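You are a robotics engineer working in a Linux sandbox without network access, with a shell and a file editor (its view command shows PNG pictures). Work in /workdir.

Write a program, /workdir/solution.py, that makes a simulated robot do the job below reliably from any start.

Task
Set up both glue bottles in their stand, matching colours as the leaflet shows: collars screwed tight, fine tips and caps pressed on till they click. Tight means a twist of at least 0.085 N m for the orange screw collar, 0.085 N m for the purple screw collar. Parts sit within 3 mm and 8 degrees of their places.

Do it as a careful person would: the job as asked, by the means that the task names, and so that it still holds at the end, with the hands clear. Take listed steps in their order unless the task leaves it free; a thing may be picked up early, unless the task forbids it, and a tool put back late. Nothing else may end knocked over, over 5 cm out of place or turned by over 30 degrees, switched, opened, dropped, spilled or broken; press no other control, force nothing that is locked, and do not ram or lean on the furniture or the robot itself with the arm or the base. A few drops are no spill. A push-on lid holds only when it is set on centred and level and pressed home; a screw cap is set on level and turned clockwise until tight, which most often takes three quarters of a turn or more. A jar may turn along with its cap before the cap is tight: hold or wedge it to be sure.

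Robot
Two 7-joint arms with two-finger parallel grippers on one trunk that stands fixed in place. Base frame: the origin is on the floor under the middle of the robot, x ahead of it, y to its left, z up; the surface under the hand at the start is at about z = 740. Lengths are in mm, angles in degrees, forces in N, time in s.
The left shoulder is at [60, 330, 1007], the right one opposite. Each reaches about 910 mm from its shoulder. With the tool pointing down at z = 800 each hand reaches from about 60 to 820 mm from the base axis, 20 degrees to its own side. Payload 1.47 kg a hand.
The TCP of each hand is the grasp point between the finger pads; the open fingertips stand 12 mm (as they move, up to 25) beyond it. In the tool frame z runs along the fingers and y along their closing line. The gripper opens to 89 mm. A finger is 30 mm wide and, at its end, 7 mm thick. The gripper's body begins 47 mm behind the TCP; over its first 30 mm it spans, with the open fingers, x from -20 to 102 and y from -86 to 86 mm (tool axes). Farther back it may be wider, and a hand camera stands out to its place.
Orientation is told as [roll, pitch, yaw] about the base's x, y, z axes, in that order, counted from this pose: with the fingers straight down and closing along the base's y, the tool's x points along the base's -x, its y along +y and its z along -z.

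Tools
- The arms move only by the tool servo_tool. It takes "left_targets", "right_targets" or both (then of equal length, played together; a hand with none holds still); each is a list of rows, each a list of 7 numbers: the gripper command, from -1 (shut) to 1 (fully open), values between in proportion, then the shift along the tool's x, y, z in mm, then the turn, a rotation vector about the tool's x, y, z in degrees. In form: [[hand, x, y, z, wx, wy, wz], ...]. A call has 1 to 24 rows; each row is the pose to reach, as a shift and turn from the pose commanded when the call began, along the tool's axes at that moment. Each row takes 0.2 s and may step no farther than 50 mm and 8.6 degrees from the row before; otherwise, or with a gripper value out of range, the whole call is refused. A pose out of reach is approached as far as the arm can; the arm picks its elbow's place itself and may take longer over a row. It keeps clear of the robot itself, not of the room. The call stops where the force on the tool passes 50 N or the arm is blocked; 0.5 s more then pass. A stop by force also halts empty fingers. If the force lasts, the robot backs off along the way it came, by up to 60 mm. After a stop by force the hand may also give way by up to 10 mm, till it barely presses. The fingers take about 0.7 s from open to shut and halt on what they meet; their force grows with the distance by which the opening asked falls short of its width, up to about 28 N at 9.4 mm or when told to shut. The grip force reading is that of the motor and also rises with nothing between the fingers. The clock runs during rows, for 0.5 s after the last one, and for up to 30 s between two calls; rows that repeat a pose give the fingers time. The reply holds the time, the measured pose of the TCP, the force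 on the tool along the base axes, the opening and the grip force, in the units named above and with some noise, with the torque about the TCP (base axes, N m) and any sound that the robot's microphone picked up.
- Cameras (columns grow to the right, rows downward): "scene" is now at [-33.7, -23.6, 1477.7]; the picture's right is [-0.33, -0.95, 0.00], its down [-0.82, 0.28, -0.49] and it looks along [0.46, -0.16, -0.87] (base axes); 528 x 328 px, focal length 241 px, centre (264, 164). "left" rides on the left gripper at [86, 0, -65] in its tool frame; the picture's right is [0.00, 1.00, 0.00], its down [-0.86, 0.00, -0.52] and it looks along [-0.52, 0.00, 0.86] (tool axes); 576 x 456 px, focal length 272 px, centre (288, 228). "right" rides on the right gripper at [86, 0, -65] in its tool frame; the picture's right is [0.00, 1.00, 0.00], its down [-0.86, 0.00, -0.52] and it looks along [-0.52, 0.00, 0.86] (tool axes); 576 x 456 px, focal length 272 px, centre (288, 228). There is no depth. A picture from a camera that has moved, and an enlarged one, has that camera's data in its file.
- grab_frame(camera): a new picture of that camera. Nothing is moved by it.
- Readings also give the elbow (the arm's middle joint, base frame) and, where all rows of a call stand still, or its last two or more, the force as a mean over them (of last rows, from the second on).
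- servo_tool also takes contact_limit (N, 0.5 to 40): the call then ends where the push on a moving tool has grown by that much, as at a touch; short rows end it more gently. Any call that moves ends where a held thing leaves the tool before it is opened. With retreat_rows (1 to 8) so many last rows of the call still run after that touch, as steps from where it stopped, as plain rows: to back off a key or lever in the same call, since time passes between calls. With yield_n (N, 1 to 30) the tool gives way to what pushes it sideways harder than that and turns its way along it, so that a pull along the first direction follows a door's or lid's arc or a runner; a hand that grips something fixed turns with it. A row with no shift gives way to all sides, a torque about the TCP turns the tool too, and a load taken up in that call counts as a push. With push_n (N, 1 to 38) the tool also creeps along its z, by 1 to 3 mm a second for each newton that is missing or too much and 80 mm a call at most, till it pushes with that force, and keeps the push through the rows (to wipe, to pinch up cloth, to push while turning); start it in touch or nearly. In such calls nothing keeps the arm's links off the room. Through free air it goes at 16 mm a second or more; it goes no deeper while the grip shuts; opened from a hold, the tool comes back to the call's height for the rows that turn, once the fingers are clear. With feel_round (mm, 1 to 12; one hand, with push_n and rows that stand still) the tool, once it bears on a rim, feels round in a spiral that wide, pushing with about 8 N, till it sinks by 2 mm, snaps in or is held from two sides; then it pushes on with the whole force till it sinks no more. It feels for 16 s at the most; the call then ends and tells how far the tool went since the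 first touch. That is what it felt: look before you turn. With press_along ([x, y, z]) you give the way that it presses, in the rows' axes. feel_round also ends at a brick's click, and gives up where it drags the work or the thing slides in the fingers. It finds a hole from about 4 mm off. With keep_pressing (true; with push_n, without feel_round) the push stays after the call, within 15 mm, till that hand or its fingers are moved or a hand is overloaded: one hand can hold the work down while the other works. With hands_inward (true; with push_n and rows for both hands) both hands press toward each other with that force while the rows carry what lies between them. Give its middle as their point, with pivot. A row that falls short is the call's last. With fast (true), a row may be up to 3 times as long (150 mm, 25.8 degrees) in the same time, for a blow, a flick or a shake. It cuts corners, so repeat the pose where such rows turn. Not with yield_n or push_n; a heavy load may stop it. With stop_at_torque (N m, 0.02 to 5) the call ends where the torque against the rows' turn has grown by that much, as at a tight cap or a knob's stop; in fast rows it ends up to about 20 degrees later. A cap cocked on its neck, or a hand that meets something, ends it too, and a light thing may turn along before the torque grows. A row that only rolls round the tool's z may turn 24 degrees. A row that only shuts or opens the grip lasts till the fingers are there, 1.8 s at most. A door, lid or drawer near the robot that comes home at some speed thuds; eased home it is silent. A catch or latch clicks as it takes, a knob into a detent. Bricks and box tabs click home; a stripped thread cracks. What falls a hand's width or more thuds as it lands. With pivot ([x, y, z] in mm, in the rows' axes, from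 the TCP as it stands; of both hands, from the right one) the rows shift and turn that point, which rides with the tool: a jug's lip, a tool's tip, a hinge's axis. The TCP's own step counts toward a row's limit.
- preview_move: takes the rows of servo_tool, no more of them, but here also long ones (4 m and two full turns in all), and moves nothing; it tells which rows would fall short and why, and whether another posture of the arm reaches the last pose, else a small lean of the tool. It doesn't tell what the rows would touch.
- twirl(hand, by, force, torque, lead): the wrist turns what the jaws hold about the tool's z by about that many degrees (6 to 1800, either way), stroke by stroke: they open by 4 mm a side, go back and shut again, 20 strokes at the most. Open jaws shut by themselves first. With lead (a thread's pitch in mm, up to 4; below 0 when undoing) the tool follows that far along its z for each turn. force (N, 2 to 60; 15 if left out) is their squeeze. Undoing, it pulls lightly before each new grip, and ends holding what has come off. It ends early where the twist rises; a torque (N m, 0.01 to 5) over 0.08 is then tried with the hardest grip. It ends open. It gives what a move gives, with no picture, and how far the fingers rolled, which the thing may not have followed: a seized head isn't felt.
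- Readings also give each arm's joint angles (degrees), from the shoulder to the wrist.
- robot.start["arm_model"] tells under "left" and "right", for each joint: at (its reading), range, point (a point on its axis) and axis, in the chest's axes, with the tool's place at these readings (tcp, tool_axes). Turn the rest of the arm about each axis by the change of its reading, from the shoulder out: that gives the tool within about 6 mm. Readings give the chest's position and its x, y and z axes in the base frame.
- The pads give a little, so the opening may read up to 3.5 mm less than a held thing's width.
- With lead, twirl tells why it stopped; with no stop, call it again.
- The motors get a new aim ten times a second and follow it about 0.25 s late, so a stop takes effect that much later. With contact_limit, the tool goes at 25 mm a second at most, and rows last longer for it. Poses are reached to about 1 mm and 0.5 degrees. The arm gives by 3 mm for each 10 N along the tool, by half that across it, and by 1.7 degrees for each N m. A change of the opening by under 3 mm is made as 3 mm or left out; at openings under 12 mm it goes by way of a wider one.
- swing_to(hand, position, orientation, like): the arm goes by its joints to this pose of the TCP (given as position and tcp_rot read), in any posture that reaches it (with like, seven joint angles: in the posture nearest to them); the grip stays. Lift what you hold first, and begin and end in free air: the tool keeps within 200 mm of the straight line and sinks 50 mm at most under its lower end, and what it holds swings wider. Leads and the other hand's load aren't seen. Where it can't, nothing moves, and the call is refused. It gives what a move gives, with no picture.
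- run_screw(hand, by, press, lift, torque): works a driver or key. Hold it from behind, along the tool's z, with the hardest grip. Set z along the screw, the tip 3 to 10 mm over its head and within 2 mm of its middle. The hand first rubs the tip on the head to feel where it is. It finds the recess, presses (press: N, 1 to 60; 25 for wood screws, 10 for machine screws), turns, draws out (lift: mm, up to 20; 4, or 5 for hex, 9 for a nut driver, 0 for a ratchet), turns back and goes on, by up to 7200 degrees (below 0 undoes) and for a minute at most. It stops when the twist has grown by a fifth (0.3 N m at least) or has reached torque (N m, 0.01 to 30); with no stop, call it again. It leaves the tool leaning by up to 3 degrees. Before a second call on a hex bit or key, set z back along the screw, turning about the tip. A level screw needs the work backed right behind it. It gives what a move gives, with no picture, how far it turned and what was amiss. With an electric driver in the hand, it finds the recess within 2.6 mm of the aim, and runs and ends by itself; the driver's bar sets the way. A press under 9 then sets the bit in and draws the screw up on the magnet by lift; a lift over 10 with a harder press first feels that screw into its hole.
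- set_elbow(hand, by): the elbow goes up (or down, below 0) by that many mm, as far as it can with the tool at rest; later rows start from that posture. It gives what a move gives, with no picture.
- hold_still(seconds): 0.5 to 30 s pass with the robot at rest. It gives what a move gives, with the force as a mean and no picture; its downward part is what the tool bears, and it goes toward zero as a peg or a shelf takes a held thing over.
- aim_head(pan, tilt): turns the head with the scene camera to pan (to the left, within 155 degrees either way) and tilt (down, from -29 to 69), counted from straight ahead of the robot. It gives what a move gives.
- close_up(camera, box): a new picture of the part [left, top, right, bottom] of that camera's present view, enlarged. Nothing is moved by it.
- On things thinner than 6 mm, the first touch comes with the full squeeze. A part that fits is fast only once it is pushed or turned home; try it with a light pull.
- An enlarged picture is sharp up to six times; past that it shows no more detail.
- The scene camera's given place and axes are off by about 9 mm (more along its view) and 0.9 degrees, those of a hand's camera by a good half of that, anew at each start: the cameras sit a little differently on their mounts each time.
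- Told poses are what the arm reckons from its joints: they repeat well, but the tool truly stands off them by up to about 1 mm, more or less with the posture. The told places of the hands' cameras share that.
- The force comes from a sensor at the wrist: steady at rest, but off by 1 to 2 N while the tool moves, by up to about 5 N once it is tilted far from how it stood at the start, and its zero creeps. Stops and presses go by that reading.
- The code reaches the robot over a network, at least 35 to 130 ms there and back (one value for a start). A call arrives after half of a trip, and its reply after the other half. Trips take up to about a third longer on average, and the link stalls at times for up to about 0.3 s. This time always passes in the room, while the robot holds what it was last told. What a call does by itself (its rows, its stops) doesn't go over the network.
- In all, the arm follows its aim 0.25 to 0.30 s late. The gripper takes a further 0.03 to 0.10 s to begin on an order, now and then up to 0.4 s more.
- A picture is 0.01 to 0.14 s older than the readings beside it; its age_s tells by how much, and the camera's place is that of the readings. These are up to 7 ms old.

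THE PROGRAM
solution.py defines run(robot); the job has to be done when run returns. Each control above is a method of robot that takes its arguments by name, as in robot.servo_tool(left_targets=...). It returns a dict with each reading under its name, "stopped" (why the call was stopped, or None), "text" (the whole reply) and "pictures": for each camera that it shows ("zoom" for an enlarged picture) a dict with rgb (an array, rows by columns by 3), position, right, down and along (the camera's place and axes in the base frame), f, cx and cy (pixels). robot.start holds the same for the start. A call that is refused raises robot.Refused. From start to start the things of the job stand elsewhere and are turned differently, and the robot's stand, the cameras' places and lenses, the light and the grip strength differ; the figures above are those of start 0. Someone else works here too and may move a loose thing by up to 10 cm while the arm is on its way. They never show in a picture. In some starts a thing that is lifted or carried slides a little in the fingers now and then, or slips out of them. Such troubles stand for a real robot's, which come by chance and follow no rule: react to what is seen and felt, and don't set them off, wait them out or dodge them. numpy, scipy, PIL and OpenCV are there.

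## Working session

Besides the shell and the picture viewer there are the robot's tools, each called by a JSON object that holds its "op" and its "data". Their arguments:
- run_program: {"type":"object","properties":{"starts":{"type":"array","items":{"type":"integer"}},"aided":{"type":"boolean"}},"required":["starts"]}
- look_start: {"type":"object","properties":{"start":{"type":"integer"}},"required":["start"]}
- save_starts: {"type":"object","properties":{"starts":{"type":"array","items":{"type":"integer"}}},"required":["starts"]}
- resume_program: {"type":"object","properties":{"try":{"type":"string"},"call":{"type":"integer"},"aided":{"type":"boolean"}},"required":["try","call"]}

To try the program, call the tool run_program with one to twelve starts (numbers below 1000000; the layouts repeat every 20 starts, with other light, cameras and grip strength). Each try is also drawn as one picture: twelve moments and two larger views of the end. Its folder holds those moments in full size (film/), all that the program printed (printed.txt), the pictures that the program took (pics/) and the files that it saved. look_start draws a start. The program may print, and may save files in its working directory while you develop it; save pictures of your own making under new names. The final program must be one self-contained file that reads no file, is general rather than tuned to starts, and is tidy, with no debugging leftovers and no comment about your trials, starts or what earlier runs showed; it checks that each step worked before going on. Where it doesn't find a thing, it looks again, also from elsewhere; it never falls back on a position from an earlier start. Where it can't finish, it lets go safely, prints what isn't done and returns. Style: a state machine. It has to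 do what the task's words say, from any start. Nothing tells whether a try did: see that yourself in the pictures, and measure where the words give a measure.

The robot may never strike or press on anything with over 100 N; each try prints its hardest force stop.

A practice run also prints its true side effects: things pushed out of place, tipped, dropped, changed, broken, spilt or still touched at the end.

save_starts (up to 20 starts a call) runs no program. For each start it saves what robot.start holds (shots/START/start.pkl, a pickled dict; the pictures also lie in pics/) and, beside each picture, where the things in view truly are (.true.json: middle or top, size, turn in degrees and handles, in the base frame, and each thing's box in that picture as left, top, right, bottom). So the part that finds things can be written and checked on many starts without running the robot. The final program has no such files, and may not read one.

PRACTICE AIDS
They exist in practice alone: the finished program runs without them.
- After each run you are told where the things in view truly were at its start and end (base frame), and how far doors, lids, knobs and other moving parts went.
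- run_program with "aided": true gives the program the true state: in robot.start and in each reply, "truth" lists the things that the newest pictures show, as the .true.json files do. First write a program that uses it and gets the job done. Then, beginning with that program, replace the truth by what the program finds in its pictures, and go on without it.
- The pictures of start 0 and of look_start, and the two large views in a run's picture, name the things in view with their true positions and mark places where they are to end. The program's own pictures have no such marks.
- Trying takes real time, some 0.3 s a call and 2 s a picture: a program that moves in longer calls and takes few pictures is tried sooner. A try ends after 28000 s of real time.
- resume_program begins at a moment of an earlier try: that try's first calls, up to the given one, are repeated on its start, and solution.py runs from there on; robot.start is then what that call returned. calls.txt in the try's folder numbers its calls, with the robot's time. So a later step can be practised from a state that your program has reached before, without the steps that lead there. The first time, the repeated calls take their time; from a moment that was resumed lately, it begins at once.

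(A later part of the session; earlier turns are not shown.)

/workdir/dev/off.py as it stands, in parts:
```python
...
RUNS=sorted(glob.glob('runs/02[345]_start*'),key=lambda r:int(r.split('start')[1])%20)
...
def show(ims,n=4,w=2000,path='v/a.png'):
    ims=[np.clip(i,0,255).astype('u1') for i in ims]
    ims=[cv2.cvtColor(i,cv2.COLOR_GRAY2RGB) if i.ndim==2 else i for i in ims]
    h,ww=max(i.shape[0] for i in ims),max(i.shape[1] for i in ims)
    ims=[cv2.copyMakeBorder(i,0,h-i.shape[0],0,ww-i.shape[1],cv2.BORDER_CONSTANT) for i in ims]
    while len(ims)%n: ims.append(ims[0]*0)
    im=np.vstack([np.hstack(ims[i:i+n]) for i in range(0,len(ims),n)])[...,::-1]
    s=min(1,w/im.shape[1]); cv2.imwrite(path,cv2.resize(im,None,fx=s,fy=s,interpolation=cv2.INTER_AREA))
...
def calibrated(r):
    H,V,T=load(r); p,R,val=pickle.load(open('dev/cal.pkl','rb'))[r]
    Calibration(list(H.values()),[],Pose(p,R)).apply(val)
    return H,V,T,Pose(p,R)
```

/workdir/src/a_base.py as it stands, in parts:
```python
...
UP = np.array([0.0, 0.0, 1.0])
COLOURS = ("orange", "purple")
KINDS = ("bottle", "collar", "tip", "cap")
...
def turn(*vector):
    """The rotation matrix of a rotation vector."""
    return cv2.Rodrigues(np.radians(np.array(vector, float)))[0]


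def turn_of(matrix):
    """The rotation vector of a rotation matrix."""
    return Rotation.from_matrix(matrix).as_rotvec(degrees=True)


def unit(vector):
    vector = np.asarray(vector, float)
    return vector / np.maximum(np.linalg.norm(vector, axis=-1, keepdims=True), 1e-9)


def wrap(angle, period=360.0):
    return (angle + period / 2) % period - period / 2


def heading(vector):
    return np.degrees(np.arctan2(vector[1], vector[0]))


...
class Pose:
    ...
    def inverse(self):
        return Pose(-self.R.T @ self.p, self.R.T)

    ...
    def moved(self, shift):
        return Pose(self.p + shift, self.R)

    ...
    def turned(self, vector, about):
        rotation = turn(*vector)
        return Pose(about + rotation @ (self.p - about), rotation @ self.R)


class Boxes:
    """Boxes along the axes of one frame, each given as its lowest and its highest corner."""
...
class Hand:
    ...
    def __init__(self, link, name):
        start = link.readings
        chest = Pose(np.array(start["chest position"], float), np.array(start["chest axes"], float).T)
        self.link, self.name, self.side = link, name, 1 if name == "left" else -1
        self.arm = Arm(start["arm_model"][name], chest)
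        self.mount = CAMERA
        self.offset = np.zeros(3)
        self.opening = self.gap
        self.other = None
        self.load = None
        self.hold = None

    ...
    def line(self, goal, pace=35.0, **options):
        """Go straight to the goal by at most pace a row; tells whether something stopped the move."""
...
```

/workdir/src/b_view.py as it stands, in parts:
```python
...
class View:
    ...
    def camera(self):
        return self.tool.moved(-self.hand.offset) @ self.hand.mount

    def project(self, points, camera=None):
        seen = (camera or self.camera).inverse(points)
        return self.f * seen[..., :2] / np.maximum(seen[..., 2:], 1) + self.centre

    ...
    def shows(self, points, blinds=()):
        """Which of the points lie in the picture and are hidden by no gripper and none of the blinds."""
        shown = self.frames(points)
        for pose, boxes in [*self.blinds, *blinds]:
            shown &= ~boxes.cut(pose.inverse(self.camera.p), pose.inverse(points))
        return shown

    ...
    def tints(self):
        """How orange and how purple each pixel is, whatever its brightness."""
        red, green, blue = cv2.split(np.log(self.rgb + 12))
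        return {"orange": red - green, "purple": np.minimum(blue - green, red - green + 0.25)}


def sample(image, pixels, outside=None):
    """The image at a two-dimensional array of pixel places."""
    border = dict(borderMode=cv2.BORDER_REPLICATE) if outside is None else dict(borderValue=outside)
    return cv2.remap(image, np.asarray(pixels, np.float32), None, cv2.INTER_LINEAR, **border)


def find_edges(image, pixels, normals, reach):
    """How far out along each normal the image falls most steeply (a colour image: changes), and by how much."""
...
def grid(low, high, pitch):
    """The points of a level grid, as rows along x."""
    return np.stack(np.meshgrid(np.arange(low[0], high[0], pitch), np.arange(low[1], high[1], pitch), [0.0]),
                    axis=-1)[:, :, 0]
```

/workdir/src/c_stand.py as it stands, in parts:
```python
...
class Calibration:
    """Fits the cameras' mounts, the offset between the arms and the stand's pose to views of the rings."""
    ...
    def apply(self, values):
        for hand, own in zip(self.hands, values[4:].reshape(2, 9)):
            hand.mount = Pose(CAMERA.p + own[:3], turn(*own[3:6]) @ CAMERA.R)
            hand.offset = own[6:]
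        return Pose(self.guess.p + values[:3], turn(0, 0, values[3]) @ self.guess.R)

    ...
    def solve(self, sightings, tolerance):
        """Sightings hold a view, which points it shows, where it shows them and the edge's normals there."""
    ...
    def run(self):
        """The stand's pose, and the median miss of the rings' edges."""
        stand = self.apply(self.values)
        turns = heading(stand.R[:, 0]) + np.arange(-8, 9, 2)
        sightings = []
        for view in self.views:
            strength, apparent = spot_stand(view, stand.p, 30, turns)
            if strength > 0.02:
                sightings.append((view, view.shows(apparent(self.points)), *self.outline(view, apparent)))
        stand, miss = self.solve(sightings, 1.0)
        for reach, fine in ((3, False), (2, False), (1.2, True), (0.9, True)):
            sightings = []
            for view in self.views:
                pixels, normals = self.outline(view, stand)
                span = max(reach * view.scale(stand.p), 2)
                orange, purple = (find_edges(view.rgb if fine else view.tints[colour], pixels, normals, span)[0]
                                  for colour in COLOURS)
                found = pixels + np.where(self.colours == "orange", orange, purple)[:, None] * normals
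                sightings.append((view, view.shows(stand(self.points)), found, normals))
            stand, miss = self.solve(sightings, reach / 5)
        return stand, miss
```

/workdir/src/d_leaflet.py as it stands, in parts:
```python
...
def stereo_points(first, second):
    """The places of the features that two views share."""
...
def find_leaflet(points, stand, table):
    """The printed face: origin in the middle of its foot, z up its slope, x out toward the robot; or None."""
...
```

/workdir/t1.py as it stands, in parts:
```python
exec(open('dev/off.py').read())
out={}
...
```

View /workdir/v/a.png

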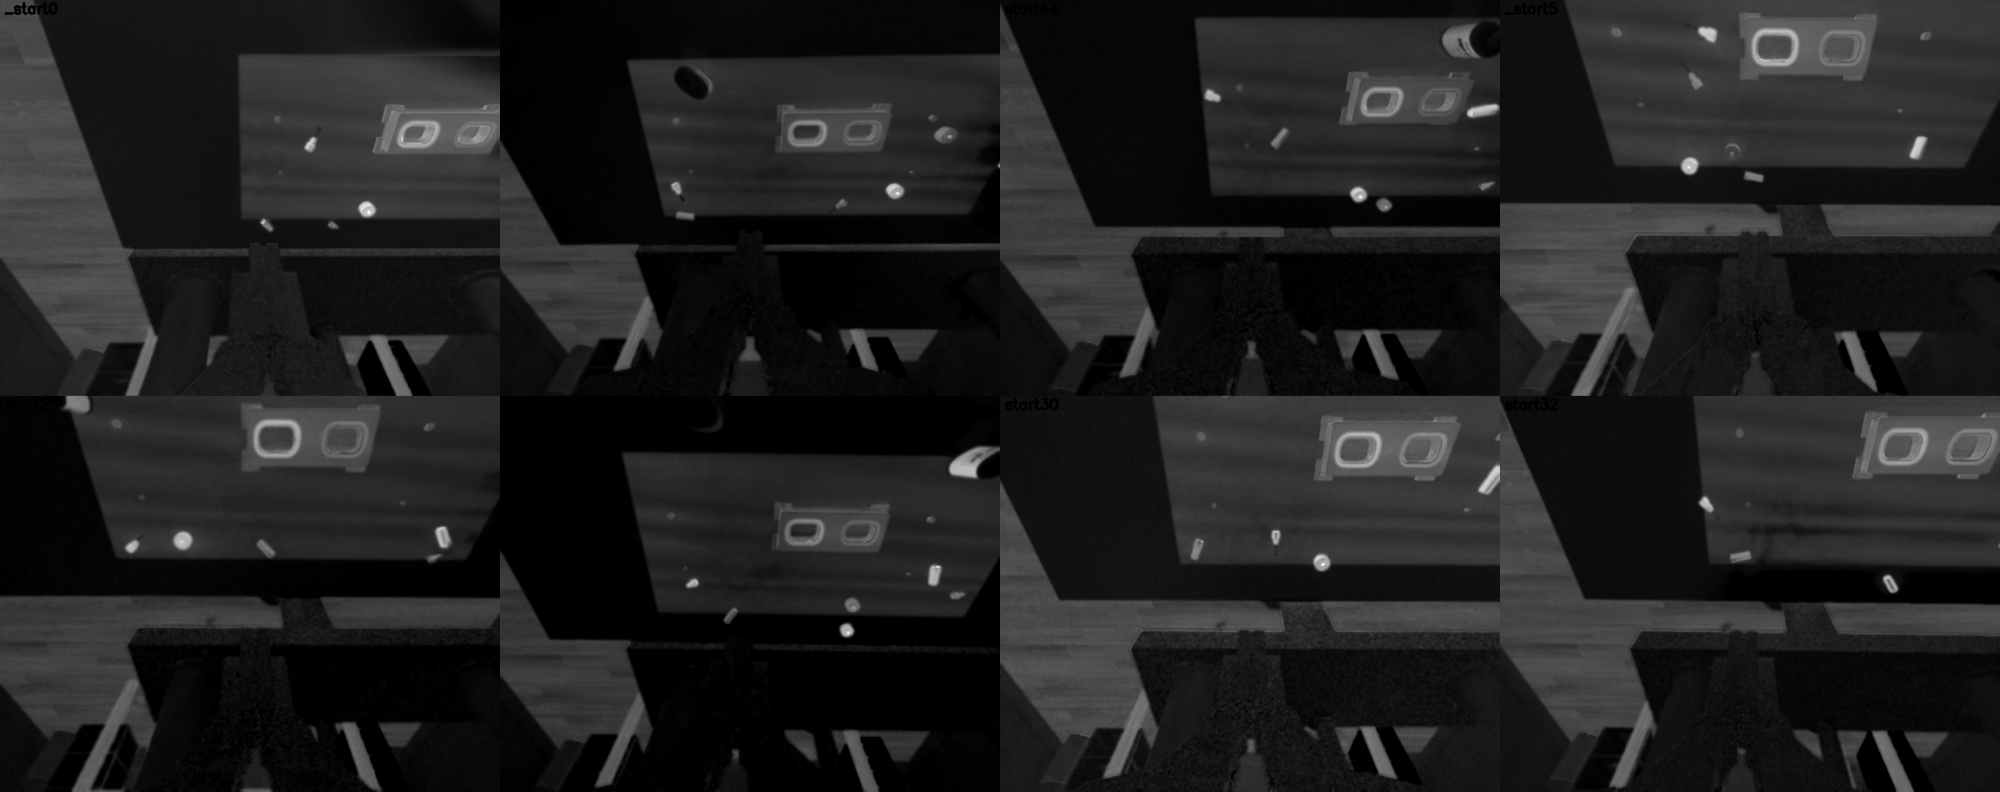

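```bash
cd /workdir; python3 - <<'EOF'
import re
s=open('src/b_view.py').read()
s=s.replace('''        return {"orange": red - green, "purple": np.minimum(blue - green, red - green + 0.25)}
''','''        return {"orange": red - np.maximum(green, blue), "purple": np.minimum(blue - green, red - green + 0.25)}

    def coloured(self, colour):
        return self.tints[colour] > (self.hand.wood_tint + 0.08 if colour == "orange" else 0.2)
''')
open('src/b_view.py','w').write(s)
s=open('src/a_base.py').read()
s=s.replace('''        self.offset = np.zeros(3)
''','''        self.offset = np.zeros(3)
        self.wood_tint = 0.3
''')
open('src/a_base.py','w').write(s)
s=open('src/c_stand.py').read()
s=s.replace('''            stand, miss = self.solve(sightings, reach / 5)
        return stand, miss
''','''            stand, miss = self.solve(sightings, reach / 5)
        self.measure_wood(stand)
        return stand, miss

    def measure_wood(self, stand):
        """How orange the bare top of the stand looks to each camera."""
        points = stand(grid((-20, -8), (21, 9), 4.0))
        for hand in self.hands:
            hand.wood_tint = float(np.median([sample(view.tints["orange"], view.project(points))
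                                              for view in self.views if view.hand is hand]))
''')
open('src/c_stand.py','w').write(s)
s=open('dev/off.py').read()
s=s.replace('''    Calibration(list(H.values()),[],Pose(p,R)).apply(val)
''','''    c=Calibration(list(H.values()),[v for v in V if v.tag=='stand'],Pose(p,R)); c.apply(val); c.measure_wood(Pose(p,R))
''')
open('dev/off.py','w').write(s)
EOF
cat > src/e_parts.py <<'EOF'


# ----------------------------------------------------------------------------------------------- the parts

class Surface:
    """A stack of rings, each given by its height and its radius, or its half widths along x and y."""

    SIDES = 32

    def __init__(self, *profile):
        angles = (np.arange(self.SIDES) + 0.5) * 2 * np.pi / self.SIDES
        circle = np.c_[np.cos(angles), np.sin(angles)]
        oval = np.sign(circle) * abs(circle) ** 0.8
        rings = np.array([np.c_[size * (oval if len(size) == 2 else circle), np.full(self.SIDES, height)]
                          for height, *size in profile])
        beside = np.roll(rings, -1, axis=1)
        self.faces = np.stack([rings[:-1], beside[:-1], beside[1:], rings[1:]], axis=2).reshape(-1, 4, 3)
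        self.normals = np.cross(self.faces[:, 2] - self.faces[:, 0], self.faces[:, 3] - self.faces[:, 1])
        numbers = np.pad(np.arange(len(self.faces)).reshape(-1, self.SIDES), ((1, 1), (0, 0)), constant_values=-1)
        starts = np.r_[rings, rings[:-1]].reshape(-1, 3)
        ways = np.r_[beside, rings[1:]].reshape(-1, 3) - starts
        sides = np.c_[np.r_[numbers[1:], np.roll(numbers[1:-1], 1, axis=1)].ravel(),
                      np.r_[numbers[:-1], numbers[1:-1]].ravel()]
        counts = np.ceil(np.linalg.norm(ways, axis=1) / 1.5).astype(int)
        shares = np.concatenate([(np.arange(count) + 0.5) / count for count in counts if count])
        edge = np.repeat(np.arange(len(starts)), counts)
        self.points = starts[edge] + shares[:, None] * ways[edge]
        self.tangents, self.sides = unit(ways[edge]), sides[edge]
        self.middle = (rings.min(axis=(0, 1)) + rings.max(axis=(0, 1))) / 2
        self.radius = float(np.linalg.norm(rings - self.middle, axis=2).max())

    def facing(self, view, pose):
        return ((pose.inverse(view.camera.p) - self.faces[:, 0]) * self.normals).sum(axis=1) > 0

    def mask(self, view, pose):
        """The pixels that the surface covers."""
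        mask = np.zeros(view.size[::-1], np.uint8)
        corners = view.project(pose(self.faces[self.facing(view, pose)]))
        for face in np.round(16 * np.clip(corners, -2000, 3000)).astype(np.int32):
            cv2.fillConvexPoly(mask, face, 1, shift=4)
        return mask

    def outline(self, view, pose, blinds=()):
        """The visible outline: points in the part's frame, their pixels and the outward normals there."""
        lit = np.r_[self.facing(view, pose), False][self.sides].astype(int)
        sense = lit[:, 0] - lit[:, 1]
        points, tangents = self.points[sense != 0], (self.tangents * sense[:, None])[sense != 0]
        pixels = view.project(pose(points))
        along = view.project(pose(points + 0.1 * tangents)) - pixels
        normals = unit(along)[:, ::-1] * [-1, 1]
        keep = view.shows(pose(points), blinds) & (np.linalg.norm(along, axis=1) > 0.02 * view.scale(pose.p))
        if keep.any():
            keep &= sample(self.mask(view, pose), [pixels + 2.5 * normals])[0] == 0
        return points[keep], pixels[keep], normals[keep]


@dataclass(frozen=True)
class Shape:
    """A kind of part: its whole body, the coloured share of it, and what tells one end from the other."""
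    body: Surface
    paint: Surface
    tell: Surface
    round: bool = True


def round_shape(bore, *profile, needle=()):
    mouth = [(0, 0.0), *profile]
    return Shape(Surface(*mouth, *needle), Surface(*mouth, (profile[-1][0], 0.0)), Surface((0, 0.0), (0, bore)))


BOTTLE_SECTION = (12.8, 21.2)
BOTTLE_TOP = [(56, 12.6, 20.7), (61, 10.3, 15.5), (64.5, 7.1), (77, 7.1), (77, 0.0)]
SHAPES = {
    "bottle": Shape(Surface((0, 0.0), (0, 11.5, 20), (3, *BOTTLE_SECTION), *BOTTLE_TOP),
                    Surface((5.5, *BOTTLE_SECTION), (52.7, *BOTTLE_SECTION)), Surface(*BOTTLE_TOP), round=False),
    "collar": round_shape(9.0, (0, 12.37), (14.1, 12.37), (15, 11.4), (15, 3.3), (23, 3.3), (24, 2.5)),
    "tip": round_shape(3.5, (0, 6.95), (9.6, 6.95), (10, 6.5), (10, 4.65), (17, 4.65), (21, 2.0),
                       needle=[(21, 0.6), (37, 0.6)]),
    "cap": round_shape(5.0, (0, 7.5), (12, 7.5), (13, 7.0), (31.5, 7.0), (33, 6.0)),
}


@dataclass(frozen=True)
class Sighting:
    """A part as fitted to pictures; support is the share of its outline that they bear out."""
    kind: str
    pose: Pose
    support: float
    miss: float


def fit(kind, colour, views, guess, blinds=(), reach=4.0, shift=20.0, tilt=30.0, rough=False):
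    """Lay a part's outline on the edges in the views; shift and tilt tell how far off the guess may be."""
    paint, pose = SHAPES[kind].paint, guess
    slack = np.zeros((len(views), 2))
    spread = np.r_[np.broadcast_to(shift, 3), np.broadcast_to(tilt, 3), np.full(slack.size, 0.3)]
    stages = [(reach, False), (reach, False), (reach / 2, False), (max(reach / 3, 1.2), False)]
    hits = misses = np.zeros(0)
    for span, fine in stages + [(1.0, True), (0.8, True), (0.8, True)] * (not rough):
        middle, rows, misses, falls, scales = pose(paint.middle), [], [], [], []
        for number, view in enumerate(views):
            points, pixels, normals = paint.outline(view, pose, blinds)
            if len(points) < 4:
                continue
            scale = view.scale(middle)
            pixels = pixels + scale * slack[number]
            offsets, fall = find_edges(view.tints[colour], pixels, normals, max(span * scale, 2))
            if fine:
                offsets = find_edges(view.rgb, pixels, normals, max(span * scale, 2))[0]
            inside, outside = (sample(view.tints[colour], [pixels + (offsets + way * (1.5 + 0.7 * scale))[:, None] * normals])[0]
                               for way in (-1, 1))
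            rays = unit(pose(points) - view.camera.p)
            outward = unit(view.rays(pixels + normals) - view.rays(pixels))
            row = np.zeros((len(points), len(spread)))
            row[:, :3], row[:, 3:6] = outward, np.radians(np.cross(pose(points) - middle, outward))
            row[:, 6 + 2 * number:8 + 2 * number] = normals
            rows.append(row), misses.append(offsets / scale), falls.append(inside - outside)
            scales.append(np.full(len(points), scale))
        if not rows:
            return Sighting(kind, guess, 0.0, np.inf)
        rows, misses, falls, scales = map(np.concatenate, (rows, misses, falls, scales))
        now = np.r_[middle - guess(paint.middle), turn_of(pose.R @ guess.R.T), slack.ravel()]
        noise, step = span / 4 + 0.3 / scales, np.zeros(len(spread))
        for _ in range(4):
            weights = (falls > 0.08) / (noise ** 2 + (misses - rows @ step) ** 2) / 8
            step = np.linalg.solve(rows.T * weights @ rows + np.diag(spread ** -2),
                                   rows.T * weights @ misses - now / spread ** 2)
        pose = pose.turned(step[3:6], middle).moved(step[:3])
        slack += step[6:].reshape(-1, 2)
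        misses = abs(misses - rows @ step)
        hits = (falls > 0.08) & (misses < 0.4 + 0.6 / scales)
    return Sighting(kind, pose, float(hits.mean()), float(np.minimum(misses, 0.6).mean()))
EOF
cat >> dev/off.py <<'EOF'
def kind_of(n): return [k for k in KINDS if k in n][0]
def draw(v,kind,pose,blinds=(),im=None,col=(0,255,0),surf='paint'):
    im=np.ascontiguousarray(np.clip(v.rgb,0,255).astype('u1')) if im is None else im
    _,px,n=getattr(SHAPES[kind],surf).outline(v,pose,blinds)
    for q,m in zip(px,n): cv2.line(im,tuple((q*16).astype(int).tolist()),tuple(((q+2*m)*16).astype(int).tolist()),col,1,cv2.LINE_AA,4)
    return im
EOF
cat > t2.py <<'EOF'
exec(open('dev/off.py').read())
ims=[]
H,V,T,st=calibrated('runs/023_start4')
for n,t in T.items():
    vs=[v for v in V if v.tag==n]
    if not vs: continue
    k=kind_of(n); c=n.split()[0]; best=None; t0=time.time()
    for yaw in range(0,360,30):
        R=turn(0,0,yaw)@turn(0,t['tilt'],0); g=Pose(np.array(t['centre'])-R@SHAPES[k].body.middle,R)
        s=fit(k,c,vs,g)
        if best is None or s.miss-s.support<best.miss-best.support: best=s
    print(n,t['centre'],best.pose(SHAPES[k].body.middle),'%.1f %.1f sup %.2f miss %.2f t %.2f'%(t['tilt'],best.pose.tilt,best.support,best.miss,(time.time()-t0)/12))
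    ims+=[draw(v,k,best.pose) for v in vs]
show([i[60:400,100:480] for i in ims],6)
EOF
python3 t2.py
```

```text
orange label glue bottle [614.0, -222.0, 762.0] [ 616.19 -219.69  759.46] 73.0 70.0 sup 0.94 miss 0.08 t 0.01
purple label glue bottle [550.0, -65.0, 787.0] [550.1  -64.38 788.99] 0.0 1.0 sup 0.81 miss 0.20 t 0.01
orange screw collar [322.0, 6.0, 761.0] [322.33   7.06 762.4 ] 0.0 0.8 sup 0.98 miss 0.10 t 0.02
orange fine tip [481.0, 245.0, 756.0] [480.82 245.63 756.54] 90.0 89.1 sup 0.97 miss 0.09 t 0.02
orange tall cap [465.0, -143.0, 756.0] [ 465.34 -141.83  756.44] 90.0 90.5 sup 0.91 miss 0.12 t 0.01
purple screw collar [294.0, -52.0, 752.0] [294.38 -51.28 752.85] 0.0 1.2 sup 0.89 miss 0.15 t 0.02
purple fine tip [345.0, -225.0, 756.0] [ 345.14 -224.02  755.75] 90.0 90.0 sup 0.86 miss 0.16 t 0.01
purple tall cap [424.0, 153.0, 756.0] [423.97 153.67 756.79] 90.0 90.2 sup 0.99 miss 0.05 t 0.01
```

View /workdir/v/a.png

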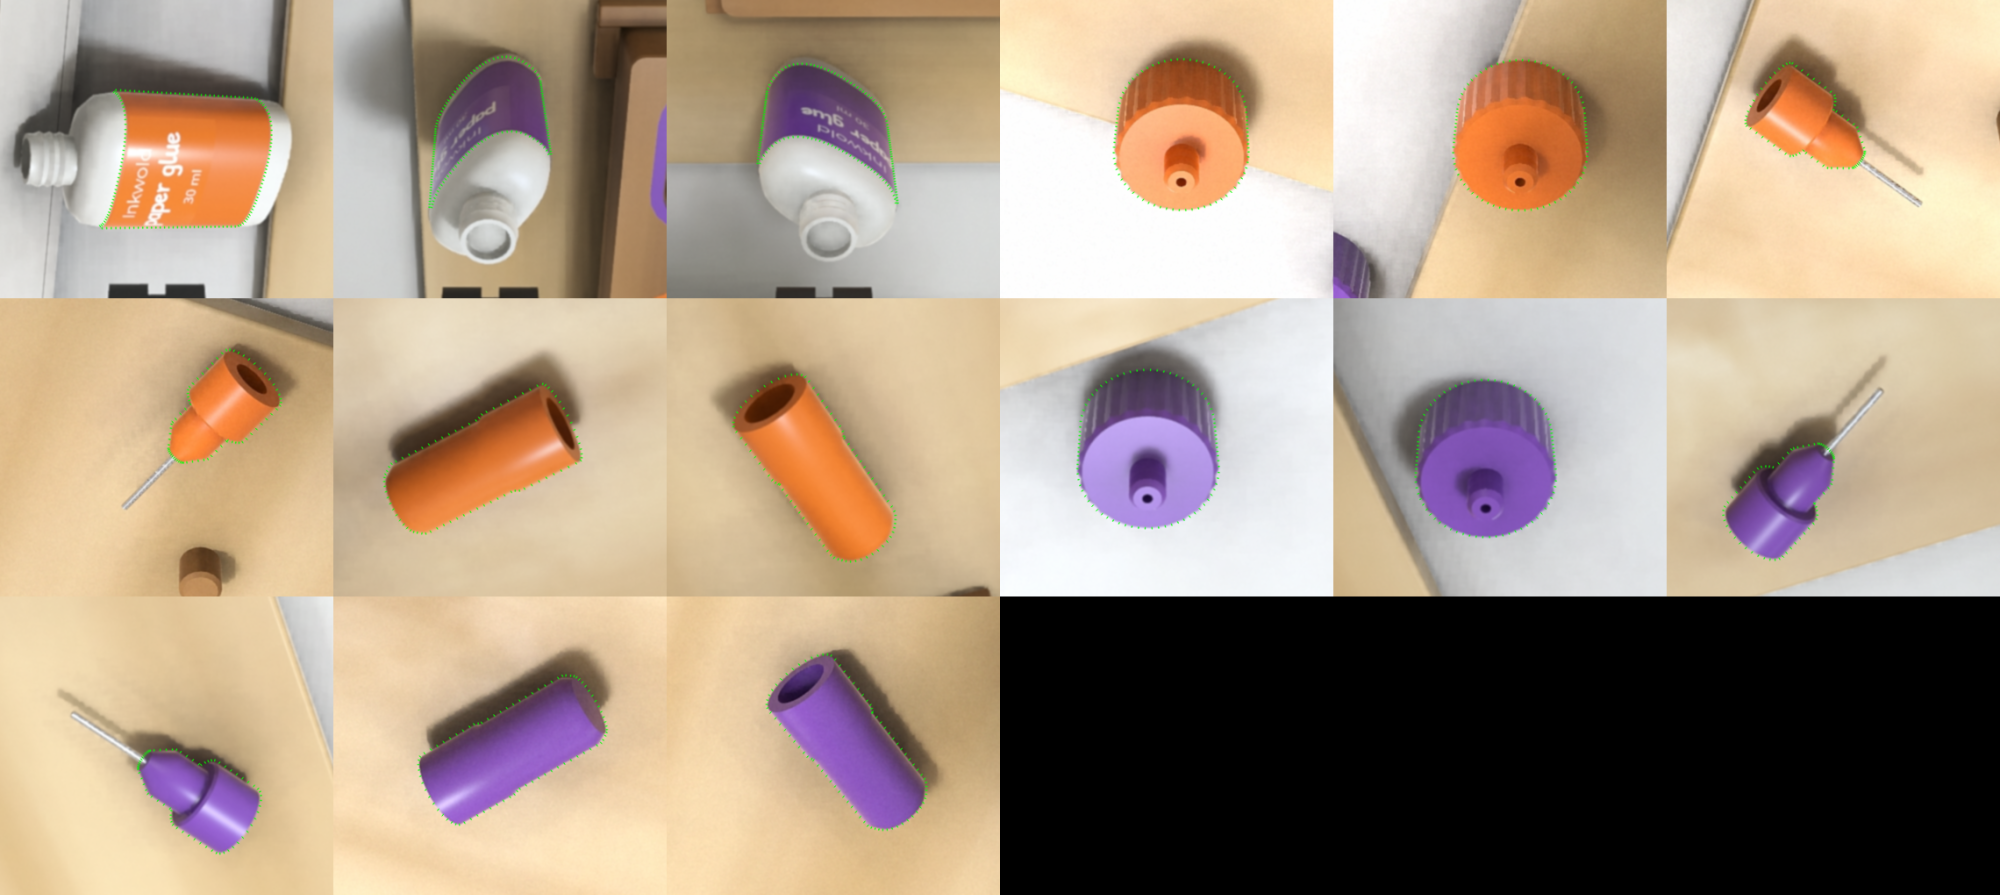

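```bash
cd /workdir; cat > t2.py <<'EOF'
exec(open('dev/off.py').read())
items=[]
for r in RUNS[::2]:
    H,V,T,st=calibrated(r)
    for n,t in T.items():
        vs=[v for v in V if v.tag==n]
        if len(vs)<2 or 'bottle' not in n: continue
        k=kind_of(n); c=n.split()[0]; best=None
        for yaw in range(0,360,30):
            R=turn(0,0,yaw)@turn(0,t['tilt'],0); g=Pose(np.array(t['centre'])-R@SHAPES[k].body.middle,R)
            s=fit(k,c,vs,g)
            if best is None or s.miss-s.support<best.miss-best.support: best=s
        items.append((r,n,k,c,vs,best.pose,t))
    del V
def ev(d,verbose=False):
    a,b,z0,e=d
    angles = (np.arange(32) + 0.5) * 2 * np.pi / 32
    src=open('src/e_parts.py').read().split('@dataclass')[0].replace('** 0.8','** %f'%e); g=dict(globals()); exec(src,g)
    SHAPES['bottle']=Shape(SHAPES['bottle'].body,g['Surface']((z0,b,a),(52.7,b,a)),None,False)
    o=[fit(k,c,vs,p,reach=2) for r,n,k,c,vs,p,t in items]
    if verbose:
        for s,i in zip(o,items): print(i[0][-7:],i[1][:6],s.pose(SHAPES['bottle'].body.middle)-i[6]['centre'],'z %.1f tilt %.1f/%.0f yaw %.1f sup %.2f'%(s.pose.p[2],s.pose.tilt,i[6]['tilt'],wrap(heading(s.pose.R[:,1])-i[6]['yaw'],180),s.support))
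    return np.mean([s.miss for s in o])
from scipy.optimize import minimize
x0=np.array([21.2,12.8,7,.8])
s=minimize(ev,x0,method='Nelder-Mead',options=dict(initial_simplex=np.r_[[x0],x0+np.diag([.3,.3,1,.05])],maxfev=90))
print(s.x,s.fun,ev(x0)); ev(s.x,True)
EOF
python3 t2.py
```

```text
[21.26 12.68  7.86  0.78] 0.11829645200465153 0.17337377459503905
start22 orange [-0.16 -0.07  1.03] z 749.5 tilt 0.1/0 yaw -0.2 sup 0.83
start44 purple [ 0.3  -0.81  0.57] z 749.1 tilt 0.3/0 yaw -0.5 sup 0.90
_start5 orange [ 0.24 -0.1   0.17] z 752.2 tilt 90.0/90 yaw 0.4 sup 0.97
_start5 purple [ 0.07 -0.46  0.54] z 752.5 tilt 90.0/90 yaw 0.1 sup 0.96
start26 orange [ 0.96 -0.59 -1.82] z 737.7 tilt 0.1/0 yaw -0.7 sup 0.82
start28 orange [0.17 0.11 0.05] z 748.5 tilt 0.2/0 yaw 0.2 sup 0.87
start30 orange [0.24 0.25 1.19] z 749.7 tilt 0.2/0 yaw 0.0 sup 0.84
start32 orange [-1.32 -0.06  1.18] z 740.7 tilt 0.2/0 yaw 0.1 sup 0.82
start32 purple [-0.69  0.14  1.46] z 750.0 tilt 0.3/0 yaw -0.5 sup 0.80
start34 orange [-0.15 -0.46  1.82] z 750.3 tilt 0.1/0 yaw 0.1 sup 0.86
start34 purple [-0.19 -0.19  1.11] z 749.6 tilt 0.1/0 yaw -0.2 sup 0.85
start36 orange [-0.26  0.63 -0.02] z 748.5 tilt 0.0/0 yaw 0.2 sup 0.88
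start38 orange [ 0.38 -0.32  1.11] z 749.6 tilt 0.2/0 yaw 0.1 sup 0.86
```

```bash
cd /workdir; python3 - <<'EOF'
s=open('src/e_parts.py').read()
s=s.replace("** 0.8","** 0.78").replace("(12.8, 21.2)","(12.7, 21.25)").replace("(5.5, *BOTTLE_SECTION)","(7.9, *BOTTLE_SECTION)")
s+='''

def resting_rotations(kind):
    """The ways in which a part may stand or lie, near enough for a fit to start from."""
    standing = [turn(0, 0, angle) for angle in ((0,) if SHAPES[kind].round else range(0, 180, 30))]
    lying = [turn(0, 0, angle) @ turn(0, 90, 0) for angle in range(0, 180 if kind in ("bottle", "cap") else 360, 30)]
    return standing + lying


def telling_edges(kind, views, pose, blinds):
    """How plain the edges are that only this end of the part has; None where no view shows them."""
    contrasts = []
    for view in views:
        _, pixels, normals = SHAPES[kind].tell.outline(view, pose, blinds)
        if len(pixels) > 12:
            scale = view.scale(pose.p)
            contrasts.append(np.median(find_edges(np.log(view.rgb + 25), pixels, normals, max(0.6 * scale, 2))[1]))
    return max(contrasts, default=None)


def turned_over(kind, pose):
    flip = Pose(2 * SHAPES[kind].paint.middle, turn(0, 180, 0))
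    return pose @ flip


def recognise(colour, point, views, kinds, blinds):
    """The part of one of these kinds that best explains what the views show round the point."""
    rough = [fit(kind, colour, views, Pose(point - rotation @ SHAPES[kind].paint.middle, rotation), blinds,
                 reach=0.45 * SHAPES[kind].paint.radius, rough=True)
             for kind in kinds for rotation in resting_rotations(kind)]
    rough.sort(key=lambda sighting: sighting.miss - sighting.support)
    return max((fit(sighting.kind, colour, views, sighting.pose, blinds, reach=3) for sighting in rough[:5]),
               key=lambda sighting: sighting.support - sighting.miss)


def coloured_spots(colour, views, low, high, blinds):
    """The places between two corners on which the views agree that they have this colour, the surest first."""
    pitch = 3.0
    ground = grid(low, high, pitch)
    heights = np.arange(low[2], high[2], 6.0)
    space = np.concatenate([ground + height * UP for height in heights])
    votes = np.array([sample(view.coloured(colour).astype(np.uint8), view.project(space), 0) for view in views]) > 0
    likely = votes.sum(axis=0) >= 2
    shown = np.array([view.shows(space[likely], blinds) for view in views])
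    count = (votes[:, likely] & shown).sum(axis=0)
    score = np.zeros(likely.shape, np.float32)
    score[likely] = (count >= 2) * (count / (shown.sum(axis=0) + 0.5)) ** 3
    score = score.reshape(len(heights), *ground.shape[:2])
    total, moment = (cv2.GaussianBlur(np.tensordot(weights, score, 1), (0, 0), 5 / pitch)
                     for weights in (np.ones(len(heights)), heights))
    peaks = (total == cv2.dilate(total, np.ones((11, 11)))) & (total > 0.08)
    spots = ground[peaks] + np.outer(moment[peaks] / total[peaks], UP)
    return spots[np.argsort(-total[peaks])], np.sort(total[peaks])[::-1]
'''
open('src/e_parts.py','w').write(s)
EOF
cat >> dev/off.py <<'EOF'
def blinds_of(V,st):
    lv=[v for v in V if v.tag=='leaflet']
    lf=find_leaflet(np.concatenate([stereo_points(a,b) for a,b in zip(lv,lv[1:]) if a.hand is b.hand]),st,740)
    return [(st,Boxes([((-28,-75,-28),(28,75,0)),((-36,-83,-28),(36,83,-14))])),(lf,Boxes([((-150,-225,0),(4,225,306))]))],lf
EOF
cat > t2.py <<'EOF'
exec(open('dev/off.py').read())
for r in RUNS:
    H,V,T,st=calibrated(r); B,lf=blinds_of(V,st)
    sv=[v for v in V if v.tag=='survey']
    for c in COLOURS:
        t0=time.time()
        sp,sc=coloured_spots(c,sv,st.p+[-290,-440,-34],st.p+[260,440,35],B); t1=time.time()
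        o=[]
        names=[n for n in T if n.startswith(c) and 'foam' not in n]
        for p,s in zip(sp,sc):
            d=[np.linalg.norm(p-T[n]['centre']) for n in names]; i=int(np.argmin(d))
            o.append('%s:%.0f(%.2f)'%(kind_of(names[i]),d[i],s) if d[i]<30 else '?%s(%.2f)'%((p-st.p).round(),s))
        miss=[n for n in names if not len(sp) or np.linalg.norm(sp-T[n]['centre'],axis=1).min()>25]
        print(r[-7:],c[0],len(names),' '.join(o[:9]),'MISSING %s'%miss if miss else '','%.1f'%(t1-t0))
EOF
python3 t2.py
```

```text
_start0 o 4 collar:3(3.55) ?[208.  19.  25.](1.81) cap:12(1.74) tip:12(1.74) ?[-11.  43.  14.](1.69) ?[ 202. -119.   23.](0.92) ?[  43. -164.  -17.](0.68) ?[ -2. -32.  17.](0.14) MISSING ['orange label glue bottle'] 0.3
_start0 p 4 collar:8(2.04) cap:6(1.87) ?[202. -38.  19.](1.48) tip:12(0.97) bottle:24(0.83) ?[ 202. -197.   28.](0.42) ?[ 10. -62.   8.](0.35) ?[ 16. -29.   6.](0.31) ?[-11. -20.   6.](0.23)  0.2
start21 o 4 collar:2(4.53) cap:8(3.71) ?[193. -14.  22.](2.14) tip:11(1.60) bottle:17(1.42) ?[-14.  43.  14.](1.40) ?[13. 43. 10.](1.27) ?[ 187. -158.   23.](1.13)  0.3
start21 p 4 cap:7(3.40) collar:9(3.06) ?[190. -71.  19.](1.69) tip:13(1.68) bottle:25(1.09) ?[ 187. -233.   27.](0.60) ?[-17. -32.   7.](0.41) ?[-17. -50.   7.](0.40) ?[ 13. -26.   6.](0.37) MISSING ['purple label glue bottle'] 0.2
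start22 o 4 collar:4(3.82) cap:14(2.91) tip:11(2.23) ?[193. -56.  24.](1.94) ?[-11.  25.  11.](1.24) ?[16. 37. 10.](1.23) ?[ 166. -191.   23.](1.19) ?[ 16. -80.  -5.](0.40) bottle:27(0.35) MISSING ['orange label glue bottle'] 0.3
start22 p 4 collar:2(4.08) cap:5(2.03) ?[ 181. -110.   20.](1.34) tip:10(1.06) ?[ 157. -263.   28.](0.65) bottle:25(0.47) ?[ 16. -44.   7.](0.36) ?[ -5. -17.   4.](0.31)  0.2
start23 o 4 collar:13(4.11) bottle:21(3.79) tip:11(2.83) cap:6(2.75) ?[202. 109.  25.](1.90) ?[-14.  37.  13.](1.47) ?[13. 40. 10.](1.34) ?[190. -29.  23.](1.08)  0.3
start23 p 4 collar:4(4.76) cap:5(2.86) ?[196.  52.  20.](1.20) bottle:23(1.06) tip:11(0.84) ?[ 193. -104.   29.](0.44) ?[ 16. -47.   5.](0.27) ?[-11. -62.   6.](0.17)  0.2
start44 o 4 bottle:12(4.91) collar:5(3.94) cap:5(3.69) tip:10(2.71) ?[205. -20.  24.](1.98) ?[-11.  40.  16.](1.55) ?[13. 37. 11.](1.49) ?[ 187. -158.   23.](1.27)  0.3
start44 p 4 collar:1(2.73) cap:7(2.71) bottle:27(2.69) ?[196. -77.  20.](1.94) tip:12(1.19) ?[ 181. -233.   27.](0.82) ?[-14. -56.   6.](0.39) ?[ 13. -53.   6.](0.36) MISSING ['purple label glue bottle'] 0.2
_start4 o 4 bottle:14(5.29) collar:3(3.91) cap:5(3.81) tip:11(2.75) ?[205. -17.  23.](2.08) ?[-11.  37.  17.](1.92) ?[ 187. -158.   23.](1.17) ?[ -5. -35.  16.](0.11)  0.4
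_start4 p 4 cap:10(3.55) bottle:25(3.07) collar:5(3.07) ?[196. -77.  19.](2.14) tip:11(1.75) ?[ 181. -233.   26.](0.77) ?[-14. -44.   8.](0.59) ?[ 13. -44.   8.](0.46) MISSING ['purple label glue bottle'] 0.3
_start5 o 4 collar:9(5.13) bottle:8(3.97) cap:5(2.44) tip:11(2.30) ?[193. 124.  23.](2.24) ?[ 7. 22. 11.](1.52) ?[-17.  28.  12.](1.40) ?[ 4. 61. 11.](1.31) ?[205. -14.  23.](1.22)  0.3
_start5 p 4 collar:5(5.15) bottle:18(4.23) cap:10(2.72) tip:12(2.24) ?[193.  64.  19.](1.96) ?[214. -86.  26.](0.78) ?[-17. -44.   8.](0.68) ?[ 13. -50.   6.](0.39)  0.3
start45 o 4 collar:11(4.64) bottle:11(3.78) tip:14(2.53) ?[196. 121.  24.](2.31) cap:3(2.13) ?[-17.  31.  13.](1.54) ?[ 4. 19. 11.](1.41) ?[208. -17.  23.](1.39) ?[ 16. -80.  -6.](0.24)  0.4
start45 p 4 collar:7(4.97) bottle:15(4.08) cap:8(2.37) tip:12(1.99) ?[196.  64.  18.](1.94) ?[217. -89.  26.](0.81) ?[-17. -38.   8.](0.56)  0.2
start26 o 4 collar:6(5.40) bottle:19(4.24) cap:4(2.66) ?[190. -53.  22.](2.38) tip:10(2.15) ?[ 7. 22. 11.](1.50) ?[ 178. -191.   22.](1.29) ?[-11.  61.  12.](1.26) ?[-17.  31.  11.](1.18)  0.3
start26 p 4 collar:8(4.16) cap:7(3.00) ?[ 181. -110.   17.](1.79) bottle:23(1.77) tip:11(1.31) ?[ 175. -266.   26.](0.75) ?[-17. -44.   8.](0.53) ?[ 13. -47.   5.](0.30)  0.2
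start27 o 4 collar:4(3.50) ?[196. 148.  22.](2.09) ?[  67. -197.  -22.](1.85) cap:9(1.69) ?[202.   7.  22.](1.40) ?[-8. 61. 11.](1.30) ?[ 7. 19. 11.](1.26) tip:10(1.18) MISSING ['orange label glue bottle'] 0.3
start27 p 4 bottle:17(4.01) collar:2(3.22) ?[196.  85.  19.](1.84) cap:7(1.61) tip:9(1.02) ?[205. -65.  25.](0.65) ?[ 16. -44.   9.](0.61) ?[-14. -38.   7.](0.56)  0.2
start28 o 4 cap:4(2.88) collar:3(2.30) tip:12(2.05) ?[  91. -170.  -20.](1.95) ?[190. -32.  25.](1.49) ?[-11.  28.  13.](1.34) ?[13. 31. 13.](1.25) ?[ 172. -167.   25.](0.89) ?[ 19. -80.  -5.](0.21) MISSING ['orange label glue bottle'] 0.3
start28 p 4 collar:4(3.17) cap:4(2.22) tip:9(1.53) ?[181. -86.  21.](1.25) bottle:21(1.23) ?[ 163. -242.   27.](0.57) ?[-14. -32.   6.](0.42) ?[ 16. -44.   8.](0.37)  0.2
start29 o 4 collar:6(5.05) bottle:23(3.76) ?[211.  19.  21.](2.54) cap:11(2.35) tip:14(1.85) ?[-17.  34.  15.](1.74) ?[ 178. -116.   22.](1.45) ?[10. 40. 10.](1.38) ?[-17. -80.  -5.](0.45)  0.4
start29 p 4 collar:5(4.85) bottle:22(3.92) cap:4(3.17) ?[196. -41.  18.](1.55) tip:11(1.50) ?[ 169. -191.   27.](0.68) ?[-17. -41.  10.](0.42) ?[ 10. -35.   8.](0.40) ?[ 58. -86.  24.](0.22)  0.2
start30 o 4 collar:4(3.21) cap:6(2.99) bottle:24(2.69) tip:13(2.07) ?[-14.  31.  16.](1.98) ?[175. -89.  24.](1.95) ?[ 208. -230.   22.](0.99) ?[-20. -77.  -7.](0.25) ?[ -8. -38.  15.](0.22)  0.3
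start30 p 4 collar:3(4.57) cap:10(3.31) bottle:25(2.82) tip:12(1.95) ?[ 187. -146.   18.](1.43) ?[-17. -44.   8.](0.52) ?[ 232. -299.   28.](0.46) ?[ 13. -47.   6.](0.23)  0.2
start31 o 4 collar:9(4.72) bottle:26(3.88) cap:4(3.08) ?[229.  19.  24.](2.06) tip:14(1.91) ?[-14.  31.  13.](1.35) ?[ 193. -116.   22.](1.15) ?[13. 28. 10.](1.14) ?[ 19. -77.  -5.](0.15) MISSING ['orange label glue bottle'] 0.3
start31 p 4 collar:2(3.99) cap:5(2.48) bottle:24(1.79) ?[211. -38.  19.](1.55) tip:12(1.43) ?[ 178. -188.   26.](0.87) ?[-17. -44.   7.](0.45) ?[ 13. -47.   7.](0.37)  0.2
start32 o 4 collar:7(5.43) bottle:17(4.31) tip:9(2.59) ?[178. 106.  24.](2.07) ?[-14.  37.  17.](2.05) cap:5(1.70) ?[190. -35.  24.](1.30) ?[ -8. -35.  19.](0.13)  0.3
start32 p 4 collar:5(4.67) bottle:21(3.86) cap:8(3.39) tip:11(2.06) ?[181.  49.  20.](1.81) ?[ 199. -104.   28.](0.59) ?[-17. -32.   8.](0.48) ?[ 10. -20.   4.](0.29)  0.2
start33 o 4 collar:9(3.39) cap:2(3.20) ?[205.  67.  25.](1.95) ?[-11.  31.  13.](1.45) tip:12(1.37) ?[13. 31. 12.](1.32) ?[196. -77.  23.](1.03) bottle:28(0.67) ?[ -2. -41.  18.](0.12) MISSING ['orange label glue bottle'] 0.3
start33 p 4 collar:13(3.22) cap:5(2.99) tip:12(2.14) bottle:23(2.13) ?[199.  10.  20.](1.51) ?[ 196. -146.   27.](0.62) ?[-17. -41.   7.](0.37) ?[ 16. -44.   7.](0.36)  0.2
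start34 o 4 collar:7(5.76) bottle:22(4.61) cap:10(4.28) ?[169.  -2.  21.](2.50) ?[-17.  40.  16.](2.21) tip:12(2.12) ?[ 169. -146.   23.](1.37) ?[  1. -41.   9.](0.25)  0.4
start34 p 4 collar:10(4.78) bottle:22(4.38) cap:2(2.31) ?[166. -59.  18.](2.12) tip:11(1.81) ?[ 169. -215.   26.](1.00) ?[ 10. -38.   8.](0.60) ?[-17. -35.  10.](0.55)  0.3
start35 o 4 collar:9(4.74) bottle:26(2.25) cap:8(1.97) tip:10(1.95) ?[163. 148.  25.](1.80) ?[ 1. 64. 11.](1.45) ?[10. 22. 10.](1.43) ?[-14.  25.  11.](1.42) ?[160.  13.  23.](1.13) MISSING ['orange label glue bottle'] 0.3
start35 p 4 collar:4(3.68) cap:8(3.60) tip:11(1.59) ?[160.  91.  20.](1.49) bottle:18(1.38) ?[163. -59.  26.](0.60) ?[-14. -47.   8.](0.59) ?[ 13. -53.   7.](0.43)  0.2
start36 o 4 collar:7(5.69) bottle:26(3.92) cap:11(2.93) tip:10(2.72) ?[199. -20.  22.](2.18) ?[-11.  34.  17.](1.70) ?[10. 34. 14.](1.61) ?[ 220. -164.   22.](1.40) ?[ 13. -77.  -5.](0.38) MISSING ['orange label glue bottle'] 0.3
start36 p 4 cap:7(3.38) collar:3(3.18) tip:11(2.33) ?[208. -80.  19.](1.72) bottle:25(1.14) ?[ 235. -233.   27.](0.66) ?[-17. -47.   6.](0.49) ?[ 13. -50.   6.](0.36) MISSING ['purple label glue bottle'] 0.2
start37 o 4 bottle:22(4.61) collar:3(4.60) cap:7(3.93) ?[-17.  40.  15.](2.45) ?[220. 139.  23.](2.27) ?[211.  -2.  23.](1.35) tip:11(1.14) ?[ -8. -41.  11.](0.09)  0.3
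start37 p 4 bottle:21(3.49) collar:4(3.34) cap:6(3.29) ?[211.  79.  19.](1.87) tip:9(1.28) ?[211. -74.  26.](0.93) ?[-17. -35.  11.](0.59) ?[ 13. -41.   5.](0.52)  0.2
start38 o 4 bottle:23(4.24) collar:3(4.07) cap:4(3.44) ?[-14.  31.  16.](1.81) ?[214.  91.  25.](1.80) tip:10(1.51) ?[196. -47.  22.](1.19) ?[-23. -77.  -7.](0.13) ?[ -8. -41.  18.](0.11)  0.3
start38 p 4 collar:2(4.04) cap:10(3.36) bottle:23(3.26) ?[202.  34.  20.](1.81) tip:11(1.45) ?[ 190. -116.   25.](0.85) ?[-17. -41.   9.](0.70) ?[ 13. -38.   7.](0.37)  0.3
start39 o 4 collar:4(3.40) tip:13(2.78) ?[175.  67.  24.](1.76) cap:3(1.65) ?[-11.  40.  15.](1.23) ?[160. -71.  24.](1.19) ?[10. 40. 18.](1.18) bottle:27(1.03) MISSING ['orange label glue bottle'] 0.3
start39 p 4 collar:3(3.42) cap:9(3.37) tip:15(1.59) ?[166.  10.  20.](1.49) bottle:27(0.86) ?[ 154. -143.   27.](0.76) ?[-14. -32.   7.](0.37) ?[ 13. -29.   7.](0.34) MISSING ['purple label glue bottle'] 0.2
```

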